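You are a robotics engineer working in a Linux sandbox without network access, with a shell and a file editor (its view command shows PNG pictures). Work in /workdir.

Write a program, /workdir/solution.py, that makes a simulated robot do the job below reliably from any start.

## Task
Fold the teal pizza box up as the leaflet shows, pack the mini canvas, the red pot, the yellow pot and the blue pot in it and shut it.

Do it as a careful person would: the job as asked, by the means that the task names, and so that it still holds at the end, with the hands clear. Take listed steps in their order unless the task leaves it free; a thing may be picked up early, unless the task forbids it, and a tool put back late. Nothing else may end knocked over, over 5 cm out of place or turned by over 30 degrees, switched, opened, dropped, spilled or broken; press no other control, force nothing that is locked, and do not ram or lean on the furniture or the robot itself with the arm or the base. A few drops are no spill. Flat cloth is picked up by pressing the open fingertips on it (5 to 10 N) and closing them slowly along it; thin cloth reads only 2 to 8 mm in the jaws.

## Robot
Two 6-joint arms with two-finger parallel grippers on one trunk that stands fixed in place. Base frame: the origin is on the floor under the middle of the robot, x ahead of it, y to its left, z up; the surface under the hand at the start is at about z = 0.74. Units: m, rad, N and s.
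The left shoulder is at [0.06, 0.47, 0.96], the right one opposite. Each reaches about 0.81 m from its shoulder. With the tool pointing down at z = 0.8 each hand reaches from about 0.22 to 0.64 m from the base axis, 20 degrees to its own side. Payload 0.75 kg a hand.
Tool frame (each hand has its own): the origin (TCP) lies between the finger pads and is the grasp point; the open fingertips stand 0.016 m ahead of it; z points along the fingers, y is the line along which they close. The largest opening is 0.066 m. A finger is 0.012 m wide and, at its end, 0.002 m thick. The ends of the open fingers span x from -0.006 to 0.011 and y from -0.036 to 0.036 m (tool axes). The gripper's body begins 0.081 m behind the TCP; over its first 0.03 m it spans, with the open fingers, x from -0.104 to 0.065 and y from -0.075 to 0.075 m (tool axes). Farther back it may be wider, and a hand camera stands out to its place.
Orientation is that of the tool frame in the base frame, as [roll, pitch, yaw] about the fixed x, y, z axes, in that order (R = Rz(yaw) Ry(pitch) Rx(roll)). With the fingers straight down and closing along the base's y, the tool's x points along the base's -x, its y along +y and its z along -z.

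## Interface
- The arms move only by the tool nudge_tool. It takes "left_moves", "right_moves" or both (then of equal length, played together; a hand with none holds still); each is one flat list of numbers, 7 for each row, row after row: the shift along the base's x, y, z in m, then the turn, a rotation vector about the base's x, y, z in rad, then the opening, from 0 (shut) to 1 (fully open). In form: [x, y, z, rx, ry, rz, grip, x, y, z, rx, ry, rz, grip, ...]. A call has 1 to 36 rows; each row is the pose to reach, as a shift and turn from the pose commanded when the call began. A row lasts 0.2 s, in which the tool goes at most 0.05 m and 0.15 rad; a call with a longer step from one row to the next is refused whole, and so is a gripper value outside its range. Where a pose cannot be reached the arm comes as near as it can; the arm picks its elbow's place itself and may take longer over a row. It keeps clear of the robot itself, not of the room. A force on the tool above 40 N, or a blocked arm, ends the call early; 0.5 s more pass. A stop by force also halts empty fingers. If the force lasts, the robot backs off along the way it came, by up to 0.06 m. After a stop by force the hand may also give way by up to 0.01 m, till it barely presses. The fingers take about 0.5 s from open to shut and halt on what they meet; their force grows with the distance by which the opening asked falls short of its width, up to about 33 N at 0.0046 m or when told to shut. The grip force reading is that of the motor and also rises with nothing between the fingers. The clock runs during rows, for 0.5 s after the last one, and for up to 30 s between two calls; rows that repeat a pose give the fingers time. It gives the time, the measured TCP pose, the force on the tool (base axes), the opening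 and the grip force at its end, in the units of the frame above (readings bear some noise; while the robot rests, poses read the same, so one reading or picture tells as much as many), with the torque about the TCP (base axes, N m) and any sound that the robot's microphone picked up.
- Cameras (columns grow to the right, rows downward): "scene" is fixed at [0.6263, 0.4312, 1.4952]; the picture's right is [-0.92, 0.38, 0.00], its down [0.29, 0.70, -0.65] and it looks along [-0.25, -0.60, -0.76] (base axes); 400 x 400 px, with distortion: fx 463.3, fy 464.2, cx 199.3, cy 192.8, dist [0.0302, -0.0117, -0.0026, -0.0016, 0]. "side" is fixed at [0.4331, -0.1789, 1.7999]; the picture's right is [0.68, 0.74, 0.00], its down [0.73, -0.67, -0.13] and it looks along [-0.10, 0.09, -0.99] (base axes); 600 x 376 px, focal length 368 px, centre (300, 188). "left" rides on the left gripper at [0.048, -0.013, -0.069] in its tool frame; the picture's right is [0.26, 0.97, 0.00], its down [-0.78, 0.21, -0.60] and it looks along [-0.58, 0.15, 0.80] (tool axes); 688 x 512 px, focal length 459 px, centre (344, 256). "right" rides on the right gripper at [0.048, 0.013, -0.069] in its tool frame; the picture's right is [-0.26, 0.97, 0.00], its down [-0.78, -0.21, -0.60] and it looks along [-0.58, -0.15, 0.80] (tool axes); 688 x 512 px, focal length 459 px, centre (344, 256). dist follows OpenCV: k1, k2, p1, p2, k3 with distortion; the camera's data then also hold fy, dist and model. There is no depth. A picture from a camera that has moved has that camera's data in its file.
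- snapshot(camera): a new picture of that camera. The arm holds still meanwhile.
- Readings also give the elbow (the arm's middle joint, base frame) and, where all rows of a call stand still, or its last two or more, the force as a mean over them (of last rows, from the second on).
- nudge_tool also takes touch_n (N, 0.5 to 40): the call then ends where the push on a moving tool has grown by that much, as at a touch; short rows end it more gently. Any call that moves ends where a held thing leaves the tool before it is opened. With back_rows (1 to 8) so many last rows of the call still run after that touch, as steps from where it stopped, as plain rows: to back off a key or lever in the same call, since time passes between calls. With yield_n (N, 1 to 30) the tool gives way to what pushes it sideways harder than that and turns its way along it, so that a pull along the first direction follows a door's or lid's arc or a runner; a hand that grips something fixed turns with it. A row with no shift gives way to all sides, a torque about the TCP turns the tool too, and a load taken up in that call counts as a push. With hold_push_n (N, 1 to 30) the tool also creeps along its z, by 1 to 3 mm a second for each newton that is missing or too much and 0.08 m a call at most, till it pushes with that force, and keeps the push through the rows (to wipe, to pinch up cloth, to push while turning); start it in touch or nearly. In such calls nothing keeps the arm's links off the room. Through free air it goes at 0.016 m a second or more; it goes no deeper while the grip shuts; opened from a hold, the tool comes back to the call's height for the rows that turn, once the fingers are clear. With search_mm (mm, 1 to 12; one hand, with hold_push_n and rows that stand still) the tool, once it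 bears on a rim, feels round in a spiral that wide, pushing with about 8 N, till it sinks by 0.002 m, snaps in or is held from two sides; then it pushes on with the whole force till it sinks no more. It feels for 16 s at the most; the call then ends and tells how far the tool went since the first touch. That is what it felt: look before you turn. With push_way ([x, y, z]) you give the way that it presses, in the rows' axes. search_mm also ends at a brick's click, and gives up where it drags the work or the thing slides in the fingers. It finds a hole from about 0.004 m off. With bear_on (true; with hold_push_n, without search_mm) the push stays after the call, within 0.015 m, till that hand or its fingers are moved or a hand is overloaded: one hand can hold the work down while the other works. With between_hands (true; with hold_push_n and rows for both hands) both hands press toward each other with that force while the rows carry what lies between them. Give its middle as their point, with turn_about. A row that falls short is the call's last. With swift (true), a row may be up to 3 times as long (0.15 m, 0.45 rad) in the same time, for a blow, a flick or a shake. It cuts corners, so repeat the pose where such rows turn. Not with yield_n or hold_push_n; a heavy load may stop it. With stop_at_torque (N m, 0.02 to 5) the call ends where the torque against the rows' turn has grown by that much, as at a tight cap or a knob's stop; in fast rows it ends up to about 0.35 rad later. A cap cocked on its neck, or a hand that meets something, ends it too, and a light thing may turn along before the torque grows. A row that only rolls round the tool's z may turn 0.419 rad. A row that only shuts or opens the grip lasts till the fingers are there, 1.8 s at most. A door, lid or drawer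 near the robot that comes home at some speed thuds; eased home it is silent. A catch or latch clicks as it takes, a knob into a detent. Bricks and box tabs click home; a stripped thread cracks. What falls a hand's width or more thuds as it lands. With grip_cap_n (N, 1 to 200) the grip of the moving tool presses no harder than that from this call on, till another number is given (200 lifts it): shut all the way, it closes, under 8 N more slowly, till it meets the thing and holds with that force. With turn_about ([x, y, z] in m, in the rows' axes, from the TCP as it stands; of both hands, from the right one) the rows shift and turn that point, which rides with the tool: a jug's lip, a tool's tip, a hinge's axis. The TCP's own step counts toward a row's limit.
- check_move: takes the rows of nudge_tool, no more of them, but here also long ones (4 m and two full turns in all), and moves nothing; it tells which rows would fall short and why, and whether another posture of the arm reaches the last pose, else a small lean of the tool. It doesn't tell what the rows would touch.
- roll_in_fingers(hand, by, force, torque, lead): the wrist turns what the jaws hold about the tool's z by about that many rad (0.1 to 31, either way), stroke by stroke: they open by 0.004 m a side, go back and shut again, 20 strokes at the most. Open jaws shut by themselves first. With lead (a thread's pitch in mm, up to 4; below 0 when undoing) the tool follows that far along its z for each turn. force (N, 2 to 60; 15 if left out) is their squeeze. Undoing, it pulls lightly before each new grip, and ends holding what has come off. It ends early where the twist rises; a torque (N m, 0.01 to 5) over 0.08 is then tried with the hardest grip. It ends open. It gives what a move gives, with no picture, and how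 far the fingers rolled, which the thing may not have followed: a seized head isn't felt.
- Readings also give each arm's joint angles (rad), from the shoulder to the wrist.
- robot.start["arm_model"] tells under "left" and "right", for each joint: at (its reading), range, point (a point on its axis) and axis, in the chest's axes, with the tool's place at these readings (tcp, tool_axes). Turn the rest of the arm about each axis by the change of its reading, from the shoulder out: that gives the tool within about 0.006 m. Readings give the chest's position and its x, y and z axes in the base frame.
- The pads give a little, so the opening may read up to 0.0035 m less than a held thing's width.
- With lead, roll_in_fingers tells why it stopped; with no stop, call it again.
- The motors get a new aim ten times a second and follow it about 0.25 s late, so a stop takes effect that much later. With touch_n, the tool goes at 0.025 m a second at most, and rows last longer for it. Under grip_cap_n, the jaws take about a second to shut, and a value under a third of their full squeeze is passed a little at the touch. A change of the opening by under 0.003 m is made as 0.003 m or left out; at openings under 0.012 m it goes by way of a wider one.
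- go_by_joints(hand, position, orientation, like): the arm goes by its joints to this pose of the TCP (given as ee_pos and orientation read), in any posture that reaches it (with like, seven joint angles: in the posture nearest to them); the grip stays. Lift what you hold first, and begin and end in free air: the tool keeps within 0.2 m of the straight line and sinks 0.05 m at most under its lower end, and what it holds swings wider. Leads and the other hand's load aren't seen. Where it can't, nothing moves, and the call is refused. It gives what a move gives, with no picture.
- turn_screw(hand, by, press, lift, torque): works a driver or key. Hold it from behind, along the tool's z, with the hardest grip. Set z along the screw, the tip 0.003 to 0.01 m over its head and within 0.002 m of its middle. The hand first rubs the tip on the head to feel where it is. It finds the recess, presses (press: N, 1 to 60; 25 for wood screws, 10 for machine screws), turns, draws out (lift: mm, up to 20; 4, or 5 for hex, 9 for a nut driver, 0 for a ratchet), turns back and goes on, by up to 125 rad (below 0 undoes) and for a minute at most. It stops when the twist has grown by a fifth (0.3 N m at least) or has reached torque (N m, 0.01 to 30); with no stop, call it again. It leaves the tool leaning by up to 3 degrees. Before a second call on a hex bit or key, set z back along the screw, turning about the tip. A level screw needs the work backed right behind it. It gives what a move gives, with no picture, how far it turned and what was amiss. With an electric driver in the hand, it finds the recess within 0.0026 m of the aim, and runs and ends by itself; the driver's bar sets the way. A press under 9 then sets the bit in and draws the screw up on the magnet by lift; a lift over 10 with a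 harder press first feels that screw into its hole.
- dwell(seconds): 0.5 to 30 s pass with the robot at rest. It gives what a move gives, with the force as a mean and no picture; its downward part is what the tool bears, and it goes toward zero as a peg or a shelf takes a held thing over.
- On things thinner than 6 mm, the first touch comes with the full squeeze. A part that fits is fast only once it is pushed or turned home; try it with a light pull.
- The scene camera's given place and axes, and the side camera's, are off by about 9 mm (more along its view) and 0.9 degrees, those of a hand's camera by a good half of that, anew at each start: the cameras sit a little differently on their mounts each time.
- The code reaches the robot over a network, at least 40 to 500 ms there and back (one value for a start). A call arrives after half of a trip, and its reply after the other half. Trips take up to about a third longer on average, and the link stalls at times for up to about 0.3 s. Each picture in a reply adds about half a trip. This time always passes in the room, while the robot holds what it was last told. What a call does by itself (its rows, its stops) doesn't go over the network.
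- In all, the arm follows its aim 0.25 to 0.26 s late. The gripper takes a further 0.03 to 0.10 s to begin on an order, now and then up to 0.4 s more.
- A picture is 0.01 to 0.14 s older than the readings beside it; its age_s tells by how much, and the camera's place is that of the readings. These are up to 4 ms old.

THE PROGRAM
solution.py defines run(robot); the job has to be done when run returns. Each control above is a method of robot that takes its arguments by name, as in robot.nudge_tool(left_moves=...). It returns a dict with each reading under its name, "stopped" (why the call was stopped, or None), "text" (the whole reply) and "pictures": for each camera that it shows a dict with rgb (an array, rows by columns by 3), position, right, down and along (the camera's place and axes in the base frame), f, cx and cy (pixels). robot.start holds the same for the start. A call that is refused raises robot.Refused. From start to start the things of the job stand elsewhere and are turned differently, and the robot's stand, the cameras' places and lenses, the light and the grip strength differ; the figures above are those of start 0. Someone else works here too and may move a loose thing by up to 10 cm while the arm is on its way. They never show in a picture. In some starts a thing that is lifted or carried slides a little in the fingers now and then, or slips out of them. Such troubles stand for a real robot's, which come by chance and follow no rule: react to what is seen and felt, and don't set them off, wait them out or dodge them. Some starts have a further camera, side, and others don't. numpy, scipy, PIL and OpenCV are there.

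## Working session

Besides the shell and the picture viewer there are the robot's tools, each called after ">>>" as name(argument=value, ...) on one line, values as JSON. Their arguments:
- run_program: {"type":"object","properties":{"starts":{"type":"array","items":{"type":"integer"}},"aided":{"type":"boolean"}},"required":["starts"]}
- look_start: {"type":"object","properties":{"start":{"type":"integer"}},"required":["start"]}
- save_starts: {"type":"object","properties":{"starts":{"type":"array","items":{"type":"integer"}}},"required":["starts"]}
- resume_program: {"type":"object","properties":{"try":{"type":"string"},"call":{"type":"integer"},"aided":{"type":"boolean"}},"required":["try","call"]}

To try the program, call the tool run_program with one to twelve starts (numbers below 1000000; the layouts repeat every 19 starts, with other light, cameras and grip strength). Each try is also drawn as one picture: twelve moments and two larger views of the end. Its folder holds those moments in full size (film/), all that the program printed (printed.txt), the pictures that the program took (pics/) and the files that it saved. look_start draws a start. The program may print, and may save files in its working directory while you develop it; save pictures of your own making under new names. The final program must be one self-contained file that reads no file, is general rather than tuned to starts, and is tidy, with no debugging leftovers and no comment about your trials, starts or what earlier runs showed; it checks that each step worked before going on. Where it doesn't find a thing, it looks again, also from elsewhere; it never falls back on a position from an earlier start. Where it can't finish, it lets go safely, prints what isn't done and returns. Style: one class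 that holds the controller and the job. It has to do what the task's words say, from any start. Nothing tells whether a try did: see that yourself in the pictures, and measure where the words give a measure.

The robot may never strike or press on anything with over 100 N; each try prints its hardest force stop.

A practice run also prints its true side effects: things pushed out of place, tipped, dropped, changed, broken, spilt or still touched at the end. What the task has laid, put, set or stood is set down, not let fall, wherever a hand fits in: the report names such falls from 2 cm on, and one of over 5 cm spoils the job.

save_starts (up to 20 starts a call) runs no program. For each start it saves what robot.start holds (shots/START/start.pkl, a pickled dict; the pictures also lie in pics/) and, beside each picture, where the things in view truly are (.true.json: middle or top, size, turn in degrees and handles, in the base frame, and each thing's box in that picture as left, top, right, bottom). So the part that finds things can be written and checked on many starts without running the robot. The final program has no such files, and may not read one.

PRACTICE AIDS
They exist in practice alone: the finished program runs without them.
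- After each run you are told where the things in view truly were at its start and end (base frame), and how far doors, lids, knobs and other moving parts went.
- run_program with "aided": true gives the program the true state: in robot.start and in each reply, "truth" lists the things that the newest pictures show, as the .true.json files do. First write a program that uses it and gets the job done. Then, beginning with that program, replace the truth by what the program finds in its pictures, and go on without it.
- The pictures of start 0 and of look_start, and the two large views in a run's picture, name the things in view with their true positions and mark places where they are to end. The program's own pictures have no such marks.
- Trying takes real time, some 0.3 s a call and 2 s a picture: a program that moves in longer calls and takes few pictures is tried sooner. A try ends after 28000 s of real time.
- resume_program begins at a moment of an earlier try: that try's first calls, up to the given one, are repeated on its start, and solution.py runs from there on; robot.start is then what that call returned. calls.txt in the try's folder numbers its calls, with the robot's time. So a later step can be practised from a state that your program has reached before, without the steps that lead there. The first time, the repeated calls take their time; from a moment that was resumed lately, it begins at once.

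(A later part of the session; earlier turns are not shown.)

```bash
cd /workdir; sed -n 334,434p src/a_head.py; cat src/c_see.py
```

```text
                                                  states[..., index])
    return np.stack(list(poses.values()), -3)


def on_panels(poses, panels, points):
    """Points of the flat blank, each moved with its panel."""
    chosen = poses[..., panels, :3, :]
    return (chosen[..., :3] @ points[..., None])[..., 0] + chosen[..., 3]


def first_face(poses, eye, points):
    """How far along the line of sight to each point (1 is at the point) card is first met."""
    inverse = np.linalg.inv(poses)
    start = carry(inverse, eye[None])
    way = carry(inverse, points) - start
    far = (np.sign(start[..., 2]) * HALF_CARD - start[..., 2]) / (way[..., 2] + 1e-9)
    hit = (far > 0) & (panel_at(start + far[..., None] * way) == np.arange(len(poses))[:, None])
    return np.where(hit, far, np.inf).min(0)


# ------------------------------------------------------------------------------- pictures

def project(picture, points):
    """Pixels of points that are given in the camera's own axes."""
    depth = np.maximum(points[..., 2], 5.0)
    x, y = points[..., 0] / depth, points[..., 1] / depth
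    if 'dist' in picture:
        k1, k2, p1, p2, k3 = picture['dist']
        r2 = np.minimum(x * x + y * y, 1.0)
        gain = 1 + r2 * (k1 + r2 * (k2 + r2 * k3))
        x, y = (x * gain + 2 * p1 * x * y + p2 * (r2 + 2 * x * x),
                y * gain + 2 * p2 * x * y + p1 * (r2 + 2 * y * y))
    return np.stack([picture['f'] * x + picture['cx'],
                     picture.get('fy', picture['f']) * y + picture['cy']], -1)


def sample(image, pixels):
    """Values of an image at an array of pixels; zero outside it."""
    flat = np.float32(np.clip(pixels, -9, 9999)).reshape(-1, 2)
    padded = np.resize(flat, (len(flat) // 1000 + 1, 1000, 2))
    values = cv2.remap(image, padded, None, cv2.INTER_LINEAR).reshape(-1, *image.shape[2:])
    return values[:len(flat)].reshape(pixels.shape[:-1] + image.shape[2:])


def tealness(rgb, shade=0.0):
    """About 0.4 on the card, 0 on grey things and below 0 on wood and on the cut edges.

    In deep shadow the card shows no hue; `shade` lets such darkness count for it.
    """
    red, green, blue = np.moveaxis(cv2.GaussianBlur(np.float32(rgb), (0, 0), 0.8), -1, 0)
    return (green - red + shade - np.maximum(blue - 1.2 * green, 0)) / (green + red + 8)


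# The things to pack, in their order: width, the opening read when it is held, height, points that
# cover it, and a pot's colour (as the logarithm of red, green and blue against its white rim).
Thing = namedtuple('Thing', 'width grip height points colour')
POT = np.array([radius * heading(angle) for radius in (8, 20.5) for angle in range(0, 360, 30)])
CANVAS = np.mgrid[-26:26:6j, -38:38:8j, 0:1].reshape(3, -1).T
THINGS = {'mini canvas': Thing(52, 46, 18, CANVAS, None), 'red pot': Thing(41, 40, 20, POT, (0, -0.9, -1)),
          'yellow pot': Thing(41, 40, 20, POT, (0, -0.3, -1)), 'blue pot': Thing(41, 40, 20, POT, (-1, -0.6, 0))}


def spot_pot(top, usable, colour):
    """Find a disc of this colour in a white ring, in a top view with 1 mm to the pixel."""
    light = np.log(cv2.GaussianBlur(top, (0, 0), 0.8) + 10)
    ways = np.array([heading(angle)[:2] for angle in range(0, 360, 20)])
    bright = cv2.morphologyEx(light.min(-1), cv2.MORPH_TOPHAT, np.ones((7, 7), np.uint8))
    hoop = np.float32(abs(length(np.mgrid[-21:22, -21:22].T) - 19) < 1.5)
    likely = cv2.filter2D(np.minimum(bright, 0.12), -1, hoop) * usable
    cells = np.argwhere(likely >= max(np.quantile(likely, 0.99), 1e-3))
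    if not len(cells):
        return 0.0, np.zeros(2, int), 0.0
    disc, ring, outside = (sample(light, np.flip(cells[:, None] + radius * ways, -1)) for radius in (15, 19, 23.5))
    tint = (disc - ring).mean(1)
    tint -= tint.mean(-1, keepdims=True)
    wanted = np.subtract(colour, np.mean(colour))
    alike = tint @ wanted > cos(20) * length(tint) * length(wanted)
    white = np.ptp(ring.mean(1), axis=-1) < 0.6
    inner = np.sort((ring - disc)[..., np.argmin(colour)])[:, 2:7].mean(1)
    outer = np.sort((ring - outside).max(-1))[:, 7:12].mean(1)
    score = np.minimum(inner / 0.075, outer / 0.1) * alike * white
    best = np.argmax(inner * (score >= score.max() / 2))
    return score.max(), cells[best], 0.0


def canvas_pattern(turn, scale):
    """The painting's purple and red tints in a top view: a sunset from orange to blue."""
    grid = np.moveaxis(np.mgrid[-50:51:scale, -50:51:scale], 0, -1)
    x, y = grid @ heading(turn)[:2], grid @ heading(turn + 90)[:2]
    knots = (-37, -22, -8, 5, 18, 37)
    tints = np.stack([np.interp(y, knots, (-0.35, -0.27, -0.03, 0.12, 0.26, 0.25)),
                      np.interp(y, knots, (0.19, 0.22, 0.33, 0.39, 0.22, -0.04))], -1)
    sun = np.interp(np.hypot(x, y - 6), (8, 11, 20), (1, 0.6, 0))[..., None]
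    beyond = np.maximum(abs(x) - 25, abs(y) - 37)[..., None]
    rim = np.clip(0.5 + beyond / 2, 0, 1)
    tints = (tints * (1 - sun) + sun * (-0.24, 0.25)) * (1 - rim) + rim * (-0.15, 0.12)
    return np.float32(tints), np.float32(beyond[..., 0] < 6)


def spot_canvas(top, usable):
    """Find the painting and its turn in a top view with 1 mm to the pixel."""

    # --------------------------------------------------------------------------- the filter

    def assume(self, place, value, spread):
        """Replace what is known of a part of the state."""
        index = np.atleast_1d(np.arange(STATE_SIZE)[place])
        self.cov[index, :] = self.cov[:, index] = 0
        self.mean[index] = value
        self.cov[index, index] = np.square(spread)

    def disturb(self, distance, turn):
        """Allow for the box having slid on the table."""
        self.cov[PLACE, PLACE] += np.square([distance, distance, turn])

    def expect(self, angles, spread):
        for name, angle in angles.items():
            self.assume(CREASE[name], angle, spread)

    def angle(self, name):
        return self.mean[CREASE[name]]

    def doubt(self, name):
        return np.sqrt(self.cov[CREASE[name], CREASE[name]])

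    def view(self, camera, reply=None):
        """A picture, with its teal parts and the parts that the hand's own fingers leave free."""
        picture = (reply or self.call('snapshot', camera=camera))['pictures'][camera]
        view = SimpleNamespace(camera=camera, picture=picture, teal=tealness(picture['rgb']),
                               card=tealness(picture['rgb'], 4))
        if camera in SIDE:
            view.joints, view.opening = self.joints(camera), self.width(camera)
        self.mask_robot(view)
        return view

    def mask_robot(self, view):
        """Mark the pixels that the robot's beam and the camera's own hand leave free."""
        view.free = np.zeros(view.teal.shape, np.float32)
        view.free[2:-2, 2:-2] = 1
        for face in BEAM:
            cv2.fillPoly(view.free, [np.int32(np.clip(self.pixels(view, face), -9000, 9000))], 0)
        if view.camera in SIDE:
            errors = np.sqrt(np.diag(self.cov)[ERRORS[view.camera]][9:12])
            for side in (-1, 1):
                outline = finger_outline(view.opening, side)
                outline[[0, 4]] += (outline[[0, 4]] - outline[[1, 3]]) * 0.4
                pixels = np.int32(project(view.picture, carry(self.tip_in_camera(view, self.mean), outline)))
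                cv2.fillConvexPoly(view.free, cv2.convexHull(pixels), 0)
                cv2.polylines(view.free, [pixels], False, 0, int(14 + 12 * errors.min()))

    def tip_in_camera(self, view, states):
        mount = CAMERA_MOUNT[view.camera] @ rigid(states[..., ERRORS[view.camera]][..., 9:])
        return np.linalg.inv(mount) @ TIP

    def camera_pose(self, view, states):
        errors = states[..., ERRORS[view.camera]]
        if view.camera in SIDE:
            return (self.tcp(view.camera, view.joints, states) @ rigid(states[..., JITTER])
                    @ CAMERA_MOUNT[view.camera] @ rigid(errors[..., 9:]))
        picture, given = view.picture, np.eye(4)
        given[:3] = np.c_[picture['right'], picture['down'], picture['along'], picture['position'] * 1000]
        return given @ rigid(errors)

    def pixels(self, view, points):
        """Where points of the room show in a picture."""
        return project(view.picture, carry(np.linalg.inv(self.camera_pose(view, self.mean)), points))

    def panels_in_camera(self, view, states):
        return np.linalg.inv(self.camera_pose(view, states))[..., None, :, :] @ panel_poses(states)

    def evidence(self, view):
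        """For each pixel, how much it speaks for card (1) or against it (-1)."""
        dark = view.picture['rgb'].max(-1) < 60
        against = np.where(view.teal < -0.06, 1.0, np.where(dark, 0.1, 0.4))
        return np.float32(np.where(view.teal > 0.1, 1.0, -against) * view.free)

    def silhouettes(self, view, states, shrink):
        """The box as the picture would show it in each of these states, drawn small."""
        poses = self.panels_in_camera(view, states)
        rings = [np.int32(np.clip(project(view.picture, carry(poses[:, k], ring)), -4000, 4000) * 16 / shrink - 6)
                 for k, ring in enumerate(RINGS)]
        for outlines in zip(*rings):
            drawing = np.zeros(np.array(view.teal.shape) // shrink, np.uint8)
            for outline in outlines:
                cv2.fillPoly(drawing, [outline], 1, shift=4)
            yield drawing

    def visible_edges(self, view, state):
        """Pairs of points along the edges where card should show against something else."""
        poses = self.panels_in_camera(view, state)
        eye = np.linalg.inv(poses)[EDGES.panel, :3, 3]
        points = EDGES.points + np.sign(eye[:, 2:]) * HALF_CARD * Z
        sight = (eye - points) / length(eye - points)[:, None]
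        probe = np.maximum(length(eye - points) * 2.5 / view.picture['f'], 1)[:, None] * EDGES.normals
        inside, outside = (first_face(poses, np.zeros(3), on_panels(poses, EDGES.panel, points + probe * k))
                           for k in (-1, 1))
        cut_shows = EDGES.cut & ((sight * EDGES.normals).sum(1) * 2 * HALF_CARD > length(probe))
        seen = on_panels(poses, EDGES.panel, points)
        keep = ((abs(inside - 1) < 0.01) & (abs(sight[:, 2]) > 0.25) & (seen[:, 2] > 40)
                & (np.isinf(outside) | cut_shows & (outside > 1.02))
                & (sample(view.free, project(view.picture, seen)) > 0.99))
        along = np.cross(Z, EDGES.normals) * np.sign(eye[:, 2:])
        return EDGES.panel[keep], np.stack([points, points + along])[:, keep]

    def edge_offsets(self, view, pixels, normals, radius, card):
        """How far along each normal the nearest strong end of the teal lies, and how strong it is."""
        offsets = np.arange(-np.ceil(radius.max()) - 3, np.ceil(radius.max()) + 4)
        line = pixels[:, None] + normals[:, None] * offsets[:, None]
        teal = sample(view.card, line)
        inner, outer = teal[:, :-4], teal[:, 4:]
        strength = np.clip((inner - outer) / 0.3, 0, None) * (inner > 0.08) * (outer < 0.08)
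        if card:
            free = sample(view.free, line)
            strength *= free[:, :-4] * free[:, 4:] * np.clip(0.3 - outer / 0.06, 0.3, 1)
        drop = np.maximum(teal[:, 1:-3] - teal[:, 3:-1], 0)
        offsets = offsets[2:-2]
        score = np.minimum(strength, 1) * drop * np.exp(-np.square(offsets / radius[:, None]))
        best = np.clip((score * (abs(offsets) <= radius[:, None])).argmax(1), 1, len(offsets) - 2)
        rows, near = np.arange(len(pixels))[:, None], best[:, None] + (-1, 0, 1)
        weights = np.square(drop[rows, near]) + 1e-9
        found = (offsets[near] * weights).sum(1) / weights.sum(1)
        return found, np.minimum(strength[rows[:, 0], best], 1) * (abs(found) <= radius)

    def root(self):
        """Matrix that turns independent unit errors into errors of the state."""
        values, vectors = np.linalg.eigh(self.cov)
        return (vectors * np.sqrt(np.abs(values)))[:, values > 1e-10]

    def fit_edges(self, view, edges_of, root, guess, card=True):
        """Fit edges of the model to a picture. Gives the state, its covariance and the match."""
        radius = None
        for _ in range(9):
            state = self.mean + root @ guess
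            place, noise = edges_of(state)
            if len(noise) < 12:
                return None
            ends = project(view.picture, place(state))
            normals = (ends[1] - ends[0])[:, ::-1] * (-1, 1)
            normals /= length(normals)[:, None] + 1e-9
            moved = project(view.picture, place(state + 0.01 * root.T))[:, 0]
            slopes = ((moved - ends[0]) * normals).sum(-1).T / 0.01
            radius = (min(2.5 * np.percentile(length(slopes), 90), 20 if card else 70)
                      if radius is None else radius * 0.7)
            reach = np.clip(3 * length(slopes), 4, max(radius, 4))
            found, strength = self.edge_offsets(view, ends[0], normals, reach, card)
            target = found + slopes @ guess
            for scale in (1, 0.5, 0.3):
                miss = target - slopes @ guess
                weights = strength / (1 + np.square(miss / (reach * scale))) ** 2 / np.square(noise)
                information = np.eye(len(guess)) + slopes.T @ (slopes * weights[:, None])
                guess = np.linalg.solve(information, slopes.T @ (weights * target))
        matched = (strength > 0.15) & (abs(target - slopes @ guess) < 2.5)
        return SimpleNamespace(mean=self.mean + root @ guess, cov=root @ np.linalg.solve(information, root.T),
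                               matched=matched.sum(), share=matched.mean(), surprise=length(guess))

    def fit_outline(self, view, root):
        """Search the likely states for one whose silhouette covers the teal of the picture."""
        def dots(states):
            seen = on_panels(self.panels_in_camera(view, states), DOTS.panel, DOTS.points)
            return project(view.picture, seen)

        pixels = dots(self.mean)
        shown = sample(view.free, pixels) > 0
        slopes = (dots(self.mean + 0.01 * root.T) - pixels)[:, shown].reshape(root.shape[1], -1) / 0.01
        ways, sizes, _ = np.linalg.svd(slopes / np.sqrt(shown.sum() + 1), full_matrices=False)
        ways = ways[:, sizes > 1.5]
        if not ways.size:
            return np.zeros(root.shape[1])
        shrink = 4 if view.camera in SIDE else 2
        evidence = cv2.resize(self.evidence(view), np.flip(view.teal.shape) // shrink, interpolation=cv2.INTER_AREA)
        random = np.random.default_rng(0)
        centre, spread = np.zeros(ways.shape[1]), np.eye(ways.shape[1]) * 1.5
        for _ in range(9):
            trials = np.vstack([centre, random.multivariate_normal(centre, spread, 160)])
            drawings = self.silhouettes(view, self.mean + trials @ (root @ ways).T, shrink)
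            scores = np.array([np.vdot(evidence, drawing) for drawing in drawings]) - 6 * length(trials) ** 2
            best = trials[np.argsort(-scores)[:20]]
            spread = 0.15 * spread + 0.85 * (best - centre).T @ (best - centre) / len(best)
            centre = best.mean(0)
        return ways @ centre

    def absorb(self, view):
        """Update the state from the box's edges in a picture. Gives how well they fitted."""
        def edges_of(state):
            panels, ends = self.visible_edges(view, state)

            def place(states):
                return on_panels(self.panels_in_camera(view, states)[..., None, :, :, :], panels, ends)
            return place, np.hypot(1.5 * view.picture['f'] / length(place(state)[0]), 1.5)

        self.assume(JITTER, 0, [0.7] * 3 + [0.2] * 3)
        root = self.root()
        fits = [self.fit_edges(view, edges_of, root, guess)
                for guess in (np.zeros(root.shape[1]), self.fit_outline(view, root))]
        fit = max(filter(None, fits), key=lambda fit: fit.matched - fit.surprise ** 2 / 2, default=None)
        fitted = fit is not None and fit.matched >= 20 and fit.share > 0.5
        if fitted:
            self.mean, self.cov = fit.mean, fit.cov
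        self.assume(JITTER, 0, 0)
        return fit.matched * fit.share if fitted else 0

    def absorb_fingers(self, view):
        """Learn how the camera sits from the open fingers, once card has shown all round them."""
        arm = self.arms[view.camera]
        if arm.sighted or view.opening < OPEN - 1:
            return
        arm.backdrop = np.maximum(arm.backdrop, view.teal)
        ends = []
        for side in (-1, 1):
            corners = finger_outline(view.opening, side)
            for start, end, reach in ((1, 0, 0.5), (2, 3, 1), (3, 4, 0.5)):
                way = corners[end] - corners[start]
                points = corners[start] + np.linspace(0.1, 0.9, 10)[:, None] * way * reach
                ends.append([points, points + way / length(way) * side * (start - end)])
        ends = np.concatenate(ends, 1)

        def place(states):
            return carry(self.tip_in_camera(view, states)[..., None, :, :], ends)

        root = self.root()
        fit = self.fit_edges(SimpleNamespace(picture=view.picture, card=arm.backdrop),
                             lambda state: (place, np.full(ends.shape[1], 3.0)), root,
                             np.zeros(root.shape[1]), card=False)
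        if fit.share > 0.8:
            self.mean, self.cov, arm.sighted = fit.mean, fit.cov, True
            self.mask_robot(view)

    def search_box(self, views, centre, spans):
        """The likeliest places and turns of the box, folded as it is believed to be."""
        state = self.mean.copy()
        state[BOX] = 0
        dots = on_panels(panel_poses(state), DOTS.panel, DOTS.points)[::2]
        maps = [cv2.GaussianBlur(self.evidence(view), (0, 0), 3) for view in views]

        def ranked(middle, reach, steps):
            axes = (mid + np.arange(-span, span + 1, step) for mid, span, step in zip(middle, reach, steps))
            grid = np.stack(np.meshgrid(*axes), -1).reshape(-1, 3)
            scores = []
            for part in np.array_split(grid, len(grid) // 500 + 1):
                points = carry(laid(part), dots)
                scores += list(sum(sample(evidence, self.pixels(view, points)).mean(1)
                                   for view, evidence in zip(views, maps)))
            return grid[np.argsort(scores)[::-1]]

        places, rest = [], ranked(centre, spans, (20, 20, 8))
        while len(rest) and len(places) < 4:
            places.append(ranked(rest[0], (20, 20, 8), (5, 5, 2))[0])
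            rest = rest[abs(wrap(rest[:, 2] - rest[0, 2])) > 28]
        return places

    def suppose_box(self, place):
        self.assume(BOX, (place[0], place[1], TABLE, 0, 0, place[2]), (25, 25, 0.3, 0.05, 0.05, 6))

    def choose(self, guesses, views, least):
        """Adopt the guess that fits the pictures best, if those of the hands fit so well at least."""
        before, outcomes = (self.mean, self.cov), []
        for guess in guesses:
            self.mean, self.cov = before[0].copy(), before[1].copy()
            guess()
            fits = [self.absorb(view) * (view.camera in SIDE) for view in views]
            outcomes.append((sum(fits), self.mean, self.cov))
        fit, *after = max(outcomes, key=lambda outcome: outcome[0])
        self.mean, self.cov = after if fit > least else before
        return fit > least

    def choose_place(self, places, views):
        return self.choose([partial(self.suppose_box, place) for place in places], views, 40 * len(views))

    def spot(self, view, name, near=None):
        """How well a thing shows in a picture (from 1 up it does), and the pose of its top."""
        thing = THINGS[name]
        low, size = ((190, -280), (540, 780)) if near is None else (near[:2] - 130, (260, 260))
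        x, y = np.mgrid[:size[0], :size[1]] + np.reshape(low, (2, 1, 1))
        points = np.stack([x, y, np.full(x.shape, TABLE + thing.height)], -1)
        pixels = self.pixels(view, points)
        top = sample(np.float32(view.picture['rgb']), pixels)
        sharp = length(points - self.camera_pose(view, self.mean)[:3, 3]) < 1.2 * view.picture['f']
        usable = cv2.distanceTransform(np.uint8(sample(view.free, pixels) * sharp > 0.9), cv2.DIST_L2, 3) > 18
        score, cell, turn = spot_pot(top, usable, thing.colour) if thing.colour else spot_canvas(top, usable)
        return score, shift(points[tuple(cell)]) @ spin(Z, turn)
```

```bash
cd /workdir; cat src/d_look.py src/e_things.py
```

```text
    # --------------------------------------------------------------------------- looking

    def park(self, hand):
        """Take a hand up and aside, where it is out of the other's way."""
        box, place = self.box_points(), REST[hand].copy()
        place[2] = box[length((box - place)[:, :2]) < 170, 2].max(initial=place[2] - 70) + 70
        if length(self.goal(hand)[:3, 3] - place) > 20:
            self.rise(hand, 90)
            self.glide(hand, Aim(shift(place) @ tool(20 * SIDE[hand])))

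    def make_room(self, hand, point):
        """Park the other hand if it is idle and near a point that this hand is to go to."""
        other = OTHER[hand]
        if not self.arms[other].busy and length(self.goal(other)[:2, 3] - point[:2]) < 300:
            self.park(other)

    def peer(self, hand, target, look, height, lean=0, roll=0):
        """Take a picture of a point over the open fingers, from as near this pose as is safe."""
        target = np.asarray(target, float)
        point = target + height * (Z - heading(look) * np.tan(np.radians(SIGHT + lean)))
        for _ in range(30):
            pose = shift(point) @ spin(heading(look), roll) @ tool(look, lean, look + 180)
            if inside(AIRSPACE, point) and self.reaches(hand, pose):
                break
            point = point + 0.05 * (REST[hand] - point) * (1, 1, 0)
            sight = target - point
            if length(sight[:2]) > 30:
                look = bearing(sight)
            lean = np.clip(np.degrees(np.arctan2(length(sight[:2]), height)) - SIGHT, -20, 30)
        self.make_room(hand, point)
        self.glide(hand, Aim(pose, OPEN))
        self.move(hand, Aim(pose))
        return self.view(hand)

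    def in_room(self, x, y, z=0):
        """A point of the box frame."""
        return carry(box_pose(self.mean), (x, y, z))

    def box_place(self):
        return self.mean[PLACE]

    def box_points(self):
        return on_panels(panel_poses(self.mean), DOTS.panel, DOTS.points)

    def blank_middle(self):
        """Middle of the part of the blank that doesn't lie under the robot's beam."""
        points = self.box_points()
        return points[points[:, 0] > min(230, points[:, 0].max() - 50)].mean(0)

    def find_blank(self):
        """Find the blank in the fixed camera's picture and make sure of it from close by."""
        for hand in SIDE:
            self.park(hand)
        views = [self.view(camera, self.robot.start) for camera in SIDE] + [self.view('scene')]
        for hand, looks in (('right', (40, -20)), ('left', (-50, -10)), ('right', (-70, 100))):
            places = self.search_box(views, (400, -100, 0), (200, 240, 176))
            self.suppose_box(places[0])
            near = [self.peer(hand, self.blank_middle(), look, 190) for look in looks]
            for view in near:
                self.absorb_fingers(view)
            views += near
            if self.choose_place(self.search_box(views, (400, -100, 0), (200, 240, 176)), near):
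                return
        raise Setback('the blank is not to be seen')

    def track_box(self, *views):
        """Update the state from these pictures; search round about if the box has moved far.

        Crease angles that are suspected besides the expected ones are tried too.
        """
        guesses = [partial(self.expect, angles, 7) for angles in [{}] + self.suspicions]
        if self.choose(guesses, views, 25):
            self.suspicions = []
            return
        sights = [(hand, look) for hand, look in (('right', 30), ('left', -50)) if not self.arms[hand].busy]
        for hand, _ in sights:
            self.park(hand)
        scene = self.view('scene')
        views = [self.peer(hand, self.in_room(0, 0), look, 220) for hand, look in sights]
        if not (self.choose(guesses, views, 50 * len(views)) or self.choose_place(
                self.search_box([scene, *views], self.box_place(), (120, 120, 48)), views)):
            raise Setback('the box is not to be seen')
        self.suspicions = []

    def calibrate(self, hand):
        """Look at the flat blank in many postures, to learn the errors of an arm and its camera."""
        side = SIDE[hand]
        for x, y, look, height, lean, roll in (
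                (0, 0, 50, 190, 0, 0), (0, 0, 60, 100, 0, 0), (60, 0, 0, 130, -15, 15),
                (-60, 0, 90, 130, 15, -15), (0, 0, 130, 150, 0, 0), (0, 50, -30, 150, 0, 0),
                (0, 0, -90, 120, -10, 0), (0, 0, 50, 60, 25, 0)):
            target = self.in_room(x, (y + 30) * side + 20)
            view = self.peer(hand, target, look * side, height, lean, roll)
            self.absorb_fingers(view)
            self.absorb(view)

    def survey(self, name):
        """Search the table for a thing, and note the other things that show on the way."""
        sightings = []
        for hand, x, y, look in islice(self.outlooks, len(OUTLOOKS)):
            view = self.peer(hand, (x, y, TABLE), look, 210)
            finds = {other: self.spot(view, other) for other in THINGS if other not in self.places}
            self.places.update({other: pose for other, (score, pose) in finds.items() if score > 1})
            if name in self.places:
                return
            sightings.append(finds[name])
        if not self.confirm(name, max(sightings, key=lambda sighting: sighting[0])[1][:3, 3]):
            raise Setback(f'the {name} is not to be seen')

    def confirm(self, name, point, hand=None):
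        """Look for a thing from close by and note its pose. Tells whether it is near that point."""
        for turn in (0, -50, -100):
            eye = hand or min(SIDE, key=lambda side: length(SHOULDER[side] - point))
            look = np.clip(bearing(point - SHOULDER[eye]), -90, 20) + turn
            score, pose = self.spot(self.peer(eye, point, look, 100), name, point)
            if score > 1 and length(pose[:3, 3] - point) < 25:
                self.places[name] = pose
                return True
            if score > 1:
                point = pose[:3, 3]
            elif turn:
                break
        return False

    def locate(self, name, hand=None):
        """Find out exactly where a thing lies now."""
        for _ in range(3):
            if name not in self.places:
                self.survey(name)
            if self.confirm(name, self.places.pop(name)[:3, 3], hand):
                return
        raise Setback(f'the {name} is not to be seen from close by')

    # --------------------------------------------------------------------------- the things

    def obstacles(self, name):
        """Points of the box and of the other things."""
        return np.vstack([self.box_points()] + [carry(pose, THINGS[other].points)
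                                                for other, pose in self.places.items() if other != name])

    def grasp(self, hand, name, lean, pose=None):
        """A pose of the tips that takes a thing with this lean and touches nothing else, or None."""
        thing, pose = THINGS[name], self.places[name] if pose is None else pose
        middle = pose[:3, 3] - (thing.height - 10) * Z
        outward = bearing(middle - SHOULDER[hand])
        if thing.colour:
            looks = outward + np.array([0, -30, 30, -60, 60, -90, 90])
        else:
            looks = [outward + wrap(2 * (bearing(pose[:3, 1]) - outward)) / 2]
        others = self.obstacles(name)
        for look in looks:
            tips = shift(middle) @ tool(look, lean, look + 180) @ shift(5 * Z)
            fingers = carry(tips, np.outer((-1, 1), Y) * (thing.width / 2 + 11))
            if self.reaches(hand, tips, tips @ shift(-30 * Z)) and gap(fingers, others) > 10:
                return tips
        return None

    def delivery(self, name, grasp, point, look):
        """The turn about the upright and the shift that set a held thing on a point of a surface."""
        foot = self.places[name][:3, 3] * (1, 1, 0) + TABLE * Z
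        return shift(point) @ spin(Z, look - bearing(-grasp[:3, 0])) @ shift(-foot)

    def transfer(self, hand, name, grasp, motion, height):
        """Take a thing, carry it so high over the table, set it down and let it go."""
        thing, end = THINGS[name], motion @ grasp
        self.make_room(hand, end[:3, 3])
        self.glide(hand, Aim(grasp @ shift(-60 * Z), min(thing.width + 18, OPEN)))
        self.move(hand, Aim(grasp @ shift(-24 * Z)))
        self.settle(hand)
        self.move(hand, Aim(grasp), step=8)
        self.move(hand, Aim(grasp, 0), wait=3, grip_cap_n=16)
        if abs(self.width(hand) - thing.grip) > 6:
            raise Setback(f'the {name} is not in the jaws')
        self.arms[hand].unload = Aim(grasp)
        self.move(hand, Aim(shift(height * Z) @ grasp), Aim(shift(height * Z) @ end), loaded=True)
        self.arms[hand].unload = Aim(end)
        self.settle(hand)
        self.move(hand, Aim(shift(8 * Z) @ end), Aim(shift(-Z) @ end, wrench=-2 * np.eye(6)[2]),
                  step=10, loaded=True)
        if abs(self.width(hand) - thing.grip) > 6:
            raise Setback(f'the {name} has slipped out')
        self.places[name], self.arms[hand].unload = motion @ self.places[name], None
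        self.move(hand, Aim(end, thing.width + 8), wait=1)
        self.move(hand, Aim(end @ shift(-30 * Z)), Aim(shift(70 * Z) @ end @ shift(-30 * Z)))

    def bare(self, point):
        """Whether a point is on the table and clear of the leaflet, going by where things stood."""
        beyond = any(bearing(first) >= bearing(point) and length(first[:2]) <= length(point[:2])
                     for first in self.first_places)
        return ((beyond or inside(SURELY_TABLE, point)) and point[0] + point[1] < 850
                and bearing(point) > min(map(bearing, self.first_places)) - 2)

    def plan_aside(self, name, keep_out, reach):
        """The easiest way to move a thing out of an area, to within a reach of the left shoulder."""
        thing, start = THINGS[name], self.places[name][:3, 3]
        size, others = length(thing.points).max(), self.obstacles(name)
        spots = [np.array([x, y, TABLE]) for x in range(300, 670, 15) for y in range(-200, 400, 15)]
        spots = [spot for spot in spots if gap(spot, keep_out) > size + 28
                 and gap(spot, others) > size + 24 and gap(spot, SHOULDER['left'][None]) < reach and self.bare(spot)]
        spots.sort(key=lambda spot: length(spot - start) + 4 * max(length(spot - SHOULDER['left']) - 670, 0))
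        options = []
        for hand in SIDE:
            for lean in range(0, 41, 5):
                grasp = self.grasp(hand, name, lean)
                for rank, spot in enumerate(spots if grasp is not None else []):
                    motion = self.delivery(name, grasp, spot, bearing(spot - SHOULDER[hand]))
                    if self.reaches(hand, motion @ grasp, shift(32 * Z) @ motion @ grasp):
                        options.append((rank + lean / 3, hand, grasp, motion))
                        break
        return min(options, key=lambda option: option[0], default=(None,) * 4)[1:]

    def draw_nearer(self, name):
        """Slide a thing under a fingertip to where a hand can take it upright."""
        thing, pose = THINGS[name], self.places[name]
        others, options = self.obstacles(name), []
        for hand in SIDE:
            turn = self.leaning(hand, pose[None, :3, 3], bearing(pose[:3, 3] - SHOULDER[hand]))
            for way in bearing(SHOULDER[hand] - pose[:3, 3]) + np.arange(-45, 46, 15):
                for distance in range(30, 170, 10) if turn is not None else ():
                    slide = distance * heading(way)
                    if self.grasp(hand, name, 15, shift(slide) @ pose) is not None:
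                        swept = carry(shift(np.linspace(0.2 * slide, slide, 8)) @ pose, thing.points)
                        room = min(gap(swept.reshape(-1, 3), others), 25)
                        options.append((distance - 8 * room, hand, turn, slide * 1.15))
                        break
        if not options:
            raise Setback(f'no hand can take the {name}')
        _, hand, turn, slide = min(options, key=lambda option: option[0])
        self.drag({hand: (np.linspace(pose[:3, 3], pose[:3, 3] + slide, 2), turn)}, 6)
        self.places[name] = shift(slide / 1.15) @ pose

    def set_aside(self, name, keep_out, reach):
        for _ in range(3):
            self.locate(name, self.plan_aside(name, keep_out, reach)[0])
            hand, grasp, motion = self.plan_aside(name, keep_out, reach)
            if hand:
                return self.transfer(hand, name, grasp, motion, 32)
            self.draw_nearer(name)
        raise Setback(f'there is no way to move the {name} aside')

    def find_things(self):
        for name in THINGS:
            if name not in self.places:
                self.survey(name)
        self.first_places = [pose[:3, 3] for pose in self.places.values()]

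    def clear_workplace(self):
        """Move aside what lies where the box is to be slid and folded."""
        stations = self.route() + [FOR_FRONT]
        route = np.vstack([np.linspace(start, end, 10) for start, end in zip(stations, stations[1:])])
        keep_out = carry(laid(route), EDGES.points[EDGES.cut][::3]).reshape(-1, 3)
        keep_out = np.vstack([keep_out, carry(laid(route[::2]), DOTS.points[::2]).reshape(-1, 3)])
        for name, thing in THINGS.items():
            if name not in self.places:
                self.survey(name)
            if gap(carry(self.places[name], thing.points), keep_out) < 18:
                self.set_aside(name, keep_out, 900)

    # --------------------------------------------------------------------------- sliding the blank

    def drag(self, strokes, push):
        """Press shut fingertips on something and draw it along their paths."""
        def aim(hand, point, force=np.zeros(3)):
            return Aim(shift(point) @ strokes[hand][1], 0, np.r_[force, 0, 0, 0])

        for hand, (path, _) in strokes.items():
            if len(strokes) == 1:
                self.make_room(hand, path.mean(0))
            self.rise(hand, 70)
        for hand in sorted(strokes, key=lambda hand: length(self.goal(hand)[:3, 3] - REST[hand]), reverse=True):
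            self.glide(hand, aim(hand, strokes[hand][0][0] + 50 * Z))
        self.move_both({hand: [aim(hand, path[0] + 8 * Z), aim(hand, path[0] + Z, -push * Z)]
                        for hand, (path, _) in strokes.items()}, step=12, grip_cap_n=10)
        self.move_both({hand: [aim(hand, end + Z, push * (0.5 * (end - start) / length(end - start) - Z))
                               for start, end in zip(path, path[1:])]
                        for hand, (path, _) in strokes.items()}, step=10)
        self.move_both({hand: [aim(hand, path[-1] + Z, -push * Z), aim(hand, path[-1] + 5 * Z),
                               aim(hand, path[-1] + 70 * Z)] for hand, (path, _) in strokes.items()})

    def route(self):
        """The places through which the flat blank slides to where its sides are raised."""
        x, y, turn = self.box_place()
        turn = wrap(turn - 90) + 90
        detour = DETOUR[int(y < DETOUR[0][1] + 25 and turn > 0):] if turn < 80 else ()
        return [np.array(place, float) for place in ((x, y, turn), *detour, FOR_SIDES)]

    def plan_stroke(self, start, end):
        """Paths for fingertips that bring the blank nearer to a place, and where it will then be."""
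        handles = HANDLES if self.angle('left side') + self.angle('right side') < 10 else HANDLES[abs(HANDLES[:, 0]) < 50]
        for part in np.array([1, 0.6, 0.3]) * min(1, 45 / (abs(end[2] - start[2]) + 1e-6)):
            route = np.linspace(start, start + 1.08 * part * (end - start), 5)
            paths = np.swapaxes(carry(laid(route), handles + 2 * HALF_CARD * Z), 0, 1)
            paths = [path for path in paths if all(inside(PRESSABLE, point) for point in path)]
            strokes = {hand: [(path, self.leaning(hand, path, 20 * SIDE[hand])) for path in paths] for hand in SIDE}
            pairs = [{'left': left, 'right': right} for left in strokes['left'] for right in strokes['right']
                     if left[1] is not None and right[1] is not None
                     and (left[0] - right[0])[:, 1].min() > 130 and length(left[0][0] - right[0][0]) > 250]
            if pairs:
                return max(pairs, key=lambda pair: length(pair['left'][0][0] - pair['right'][0][0])
                           - 400 * sum(1 + turn[2, 2] for _, turn in pair.values())), start + part * (end - start)
        middle = self.blank_middle() + HALF_CARD * Z
        hand = min(SIDE, key=lambda hand: length(SHOULDER[hand] - middle))
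        slide = (end - start) * (1, 1, 0) + (0.1, 0, 0)
        path = middle + np.outer((0, 1), slide * min(1, 80 / length(slide)))
        turn = self.leaning(hand, path, 20 * SIDE[hand])
        if turn is None:
            raise Setback('no hand reaches the blank')
        return {hand: (path, turn)}, start + path[1] - path[0]

    def slide_blank(self):
        """Slide and turn the flat blank to where its sides are raised."""
        for stroke in range(14):
            start, end, *_ = self.route()
            lack, ease = start - FOR_SIDES, 1 + max(stroke - 6, 0) / 6
            if length(lack[:2]) < 14 * ease and abs(lack[2]) < 5 * ease:
                return
            strokes, reached = self.plan_stroke(start, end)
            self.drag(strokes, 8)
            self.disturb(12, 3 + abs(reached[2] - start[2]) / 6)
            self.mean[PLACE] = reached
            self.park('left')
            self.track_box(self.peer('right', self.blank_middle(), 30, 190))
        raise Setback('the blank does not slide into place')
```

```bash
cd /workdir; sed -n 1,250p src/f_fold.py
```

```text
    # --------------------------------------------------------------------------- folding

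    def inspect(self, *sights):
        """Look at the box from these sights (hand, x, y, look, height) and work in its frame."""
        views = [self.peer(hand, self.in_room(x, y, 20), self.box_place()[2] + look, height)
                 for hand, x, y, look, height in sights]
        self.track_box(*views)
        self.frame = box_pose(self.mean)
        return views

    def hold(self, hand, x, y, turn):
        """Keep the box in place under the open fingertips."""
        height = 3.5 + 4.8 * abs(turn[2, 0])
        self.glide(hand, self.at((x, y, 100), turn, OPEN))
        self.move(hand, self.at((x, y, 12), turn))
        self.settle(hand)
        self.move(hand, self.at((x, y, height + 1), turn, force=-2 * Z),
                  self.at((x, y, height), turn, force=-20 * Z), step=6)
        self.arms[hand].busy = True

    def release(self, hand):
        self.arms[hand].busy = False
        self.rise(hand, 110)

    def clamp(self, hand, aim, name, thickness, force):
        """Shut the jaws on a panel and make sure that it is between them."""
        self.move(hand, aim._replace(opening=0), wait=4, grip_cap_n=force)
        if not 0.9 < self.width(hand) < thickness + 3:
            raise Setback(f'the {name} is not in the jaws')

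    def lift_side(self, name):
        """Work a flat side up: one fingertip stays on the base while the other lifts its edge.

        The edge slips off a fingertip at a steep roll, but the crease keeps a little of every
        lift, so that each grip is deeper than the last, until the jaws can shut on the side.
        """
        hand, outward = 'right', PANELS[name].outward
        inner = outward * (SIDE_HINGE - 7) + Y * (55 - 15 * outward[0])
        level, wide = 9.0, 65.0

        def aim(roll, span, grip=None, push=20, height=4.5, yaw=0):
            turn = spin(Z, yaw) @ tool(-90, roll, bearing(-outward))
            lever = 14 * turn[:3, 2] - np.sign(turn[:3, 1] @ outward) * turn[:3, 1] * span / 2
            torque = np.clip((roll - level - 1.5) / 4, 0, 1) * np.cross(lever, -push * Z)
            return self.finger_at(inner + height * Z, turn, -outward, span, grip and max(grip, 0),
                                  force=-push * Z, torque=torque)

        def arc(start, end, *spans, **load):
            return [aim(roll, *spans, **load) for roll in np.linspace(start, end, int(abs(end - start) / 5) + 2)[1:]]

        def tipping():
            return self.reading[f'{hand}_torque'] @ self.frame[:3, :3] @ np.cross(Z, outward)

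        roll = -1.5
        self.make_room(hand, carry(self.frame, inner))
        self.glide(hand, aim(roll, wide, push=0, height=80))
        self.move(hand, aim(roll, wide, push=0, height=12))
        self.settle(hand)
        self.move(hand, aim(roll, wide, push=2, height=5), aim(roll, wide), step=6)
        while tipping() < 0 and roll < 4:
            roll += 1.5
            self.move(hand, aim(roll, wide))
        while tipping() > -0.15 and roll > -4:
            roll -= 0.7
            self.move(hand, aim(roll, wide))
        level, lifts, risen = roll + 0.4, 0, max(self.angle(name), 0)
        for _ in range(16):
            roll, span = max(level + 1.2, -2) if risen > 3 else level, 8.5 + WALL * cos(risen)
            self.move(hand, aim(roll, wide), aim(roll, span, span - 9), wait=2, grip_cap_n=10 if risen < 15 else 15)
            for _ in range(3):
                if self.squeeze(hand) <= 6:
                    self.move(hand, aim(roll, self.width(hand) - 3, self.width(hand) - 9), wait=2)
            span = self.width(hand)
            inset = span - WALL * cos(risen)
            if lifts and risen < 12 and inset < 3:
                self.move(hand, aim(roll, span, wide), aim(roll, wide), aim(roll, wide, push=0, height=8))
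                inner = inner - outward * (6 - inset)
                self.move(hand, aim(roll, wide, push=0, height=8), aim(roll, wide, push=2, height=5), aim(roll, wide))
                continue
            gain = 3 if risen > 24 else 0
            while gain > 2.5 and span >= 8:
                self.move(hand, aim(roll, span - 1, span - 9, yaw=7), aim(roll, span - 3, span - 12, yaw=-7),
                          aim(roll, span - 4, span - 12), turn=8)
                gain, span = span - self.width(hand), self.width(hand)
            if span < 8:
                break
            top = (9, 12, 14, 18, 26, 46)[min(lifts, 5)]
            parts = np.linspace(0, 1, top // 5 + 2)[1:]
            spans = span - 7 * (1 - cos(top)) * parts ** 2
            self.move(hand, *(aim(roll + top * part, now, now - 9) for part, now in zip(parts, spans)), turn=4.6)
            if self.squeeze(hand) > 3 or (risen > 24 and self.width(hand) < span - 12):
                rest, span = max(risen, 0.57 * (risen + 1.1 * top - 12)), self.width(hand)
                back, risen, lifts = roll + rest - risen + 2.5, rest, lifts + 1
                self.move(hand, *arc(roll + top, back, span, span - 9),
                          *(aim(back, now, push=12) for now in np.linspace(span, wide, 4)[1:]),
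                          *arc(back, level + 1, wide))
            else:
                risen, lifts = max(risen - 2, 0), max(lifts - 1, 0)
                self.move(hand, *[aim(roll + top, span, wide, push=12)] * 2,
                          *arc(roll + top, roll + 8, span, wide, push=12),
                          aim(roll + 8, wide), *arc(roll + 8, level + 1, wide))
        else:
            self.expect({name: risen}, 10)
            raise Setback(f'the {name} does not come up')
        level, inner = -5, outward * (SIDE_HINGE - HALF_CARD) + inner * Y
        self.move(hand, *arc(1, 46, 3, 0, push=6))
        self.move(hand, *arc(46, 0, 3, 0, push=4))
        self.move(hand, aim(0, 45, push=0, height=9))
        self.rise(hand, 90)
        self.expect({name: 62}, 8)

    def set_side(self, name):
        """Push a raised side far over with one finger, so that it springs back to upright."""
        hand, outward = 'right', PANELS[name].outward

        def aim(angle, push=0, room=0):
            along, normal = outward * cos(angle) + Z * sin(angle), Z * cos(angle) - outward * sin(angle)
            point = (outward * (SIDE_HINGE + (WALL - 38) * max(cos(angle), 0)) + 30 * Y + HALF_CARD * Z
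                     + 38 * along - (2 + room) * normal)
            return self.finger_at(point, tool(-90), outward, OPEN, force=push * normal)

        start = aim(np.clip(self.angle(name) - 7, 45, 70), room=8)
        self.glide(hand, start._replace(pose=shift(70 * Z) @ start.pose))
        self.move(hand, start)
        self.settle(hand)
        self.move(hand, *(aim(angle, np.interp(angle, (65, 110, 136, 152), (0, 3, 3, 7)))
                          for angle in np.linspace(65, 152, 8)), step=15, wait=2)
        self.pause(9)
        self.move(hand, *(aim(angle, np.interp(angle, (85, 125), (0, 3))) for angle in (135, 118, 101, 85)),
                  aim(70, room=5), step=20)
        self.rise(hand, 100)
        self.expect({name: 87}, 6)
        self.expect({name.replace('side', end): -11 for end in ('front ear', 'back ear')}, 3)

    def fold_sides(self):
        sides = ('left side', 'right side')
        for name in sides:
            if self.angle(name) < 45:
                self.slide_blank()
                x = PANELS[name].outward[0] * 90
                self.inspect(('right', x, 40, -135, 150), ('right', x, -30, -90, 90))
                self.lift_side(name)
                self.disturb(4, 2)
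        self.inspect(('right', 0, 0, -90, 170), ('left', 0, -60, 120, 170))
        if min(map(self.angle, sides)) < 40:
            raise Setback('a side has not come up')
        self.park('right')
        self.hold('left', 0, -172, tool(90, 25, 270))
        for name in sides:
            if self.angle(name) < 82:
                self.set_side(name)
        self.release('left')
        self.disturb(3, 1)
        self.inspect(('right', 0, 0, -90, 170), ('left', 0, -60, 120, 170))
        if min(map(self.angle, sides)) < 80:
            raise Setback('a side does not stay upright')

    def on_panel(self, name, grip, angles):
        """Where a pose on a panel of the flat blank gets to, with some creases at other angles."""
        state = self.mean.copy()
        for crease, angle in angles.items():
            state[CREASE[crease]] = angle
        return panel_poses(state)[list(PANELS).index(name)] @ grip

    def fold_ear(self, hand, name):
        """Clamp an ear from above and swing it far round, so that it springs back to square."""
        side = PANELS[name].parent
        x, y = PANELS[side].outward[0], PANELS[name].outward[1]

        def aim(angle, opening, lift=0):
            pointing = -x * X * cos(lean) + y * Y * sin(lean)
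            grip = jaws((x * (SIDE_HINGE + 32), y * (EAR_HINGE + 42), 0), pointing, y * Z)
            return Aim(shift(lift * Z) @ self.on_panel(name, grip, {side: 90, name: angle}), opening)

        for lean in (0, 4, 8, 12):
            if self.reaches(hand, *(aim(angle, 0).pose for angle in range(0, 151, 25))):
                break
        start = self.angle(name)
        self.glide(hand, aim(start, 50, 70))
        self.move(hand, aim(start, 50))
        self.settle(hand)
        self.clamp(hand, aim(start, 0), name, 3, 12)
        self.move(hand, *(aim(angle, 0) for angle in np.linspace(start, 150, 16)), turn=8)
        self.pause(7)
        held = self.width(hand) > 0.9
        self.move(hand, *(aim(angle, 0) for angle in np.linspace(150, 90, 7)), turn=8)
        self.move(hand, aim(90, 30), wait=1)
        self.rise(hand, 100)
        self.expect({name: 88 if held else 50}, 4 if held else 25)
        if not held:
            raise Setback(f'the {name} has slipped from the jaws')

    def side_grip(self, opening, tilt=0, lift=0, push=0):
        """The aim at which the right hand holds the blank by its near side, tipped up so far."""
        tipped = about(-SIDE_HINGE * X, -Y, tilt) @ shift((SIDE_HINGE, 30, 18 + lift)) @ tool(90)
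        return self.at(np.zeros(3), tipped, opening, force=-push * Z)

    def grab_side(self):
        self.park('left')
        self.glide('right', self.side_grip(45, lift=85))
        self.move('right', self.side_grip(45))
        self.settle('right')
        self.clamp('right', self.side_grip(0), 'right side', 3, 25)
        self.arms['right'].busy, self.arms['right'].unload = True, self.side_grip(0)

    def drop_side(self):
        self.move('right', self.side_grip(0), self.side_grip(30), wait=1)
        self.arms['right'].unload = None
        self.release('right')

    def fold_front_ears(self):
        for _ in range(3):
            lack = self.box_place() - FOR_FRONT
            if length(lack[:2]) > 10 or abs(wrap(lack[2])) > 3:
                self.grab_side()
                self.frame, self.arms['right'].unload = laid(FOR_FRONT), None
                self.move('right', self.side_grip(0), step=10, turn=2)
                self.settle('right')
                self.mean[PLACE] = FOR_FRONT
                self.disturb(5, 3)
                self.drop_side()
            self.inspect(('right', 0, 60, -120, 140), ('left', -50, -100, 150, 150), ('left', 40, -100, 90, 110))
            if length((self.box_place() - FOR_FRONT)[:2]) < 12 and abs(wrap(self.box_place()[2] - FOR_FRONT[2])) < 4:
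                break
        self.park('left')
        self.hold('right', 0, 120, tool(-90, 30, 90))
        for name in ('right front ear', 'left front ear'):
            if self.angle(name) < 78:
                self.fold_ear('left', name)
        self.release('right')
        self.disturb(3, 1)

    def raise_front_wall(self):
        """Tip the blank by a side, slide a finger under its front and push the wall upright."""
        def finger(reach, angle, lean):
            point = (60, -END_HINGE - reach * cos(angle), HALF_CARD + reach * sin(angle))
            return self.finger_at(point, tool(180, lean, 270), -Y, OPEN)

        self.grab_side()
        self.glide('left', finger(170, 30, 58))
        self.move('left', finger(135, 11.5, 58))
        self.settle('left')
        self.move('right', self.side_grip(0, 9), self.side_grip(0, 18))
        self.move('left', finger(92, 17, 58), grip_cap_n=200)
        self.move('right', self.side_grip(0, 9), self.side_grip(0), self.side_grip(0, push=18))
        self.expect({'front wall': 48}, 6)
        self.suspicions = [{'front wall': 10}]
        self.move('left', *(finger(*way) for way in ((75, 30, 58), (60, 45, 58), (48, 65, 52), (44, 85, 48), (44, 93, 45))),
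                  step=12)
        self.pause(4)
```

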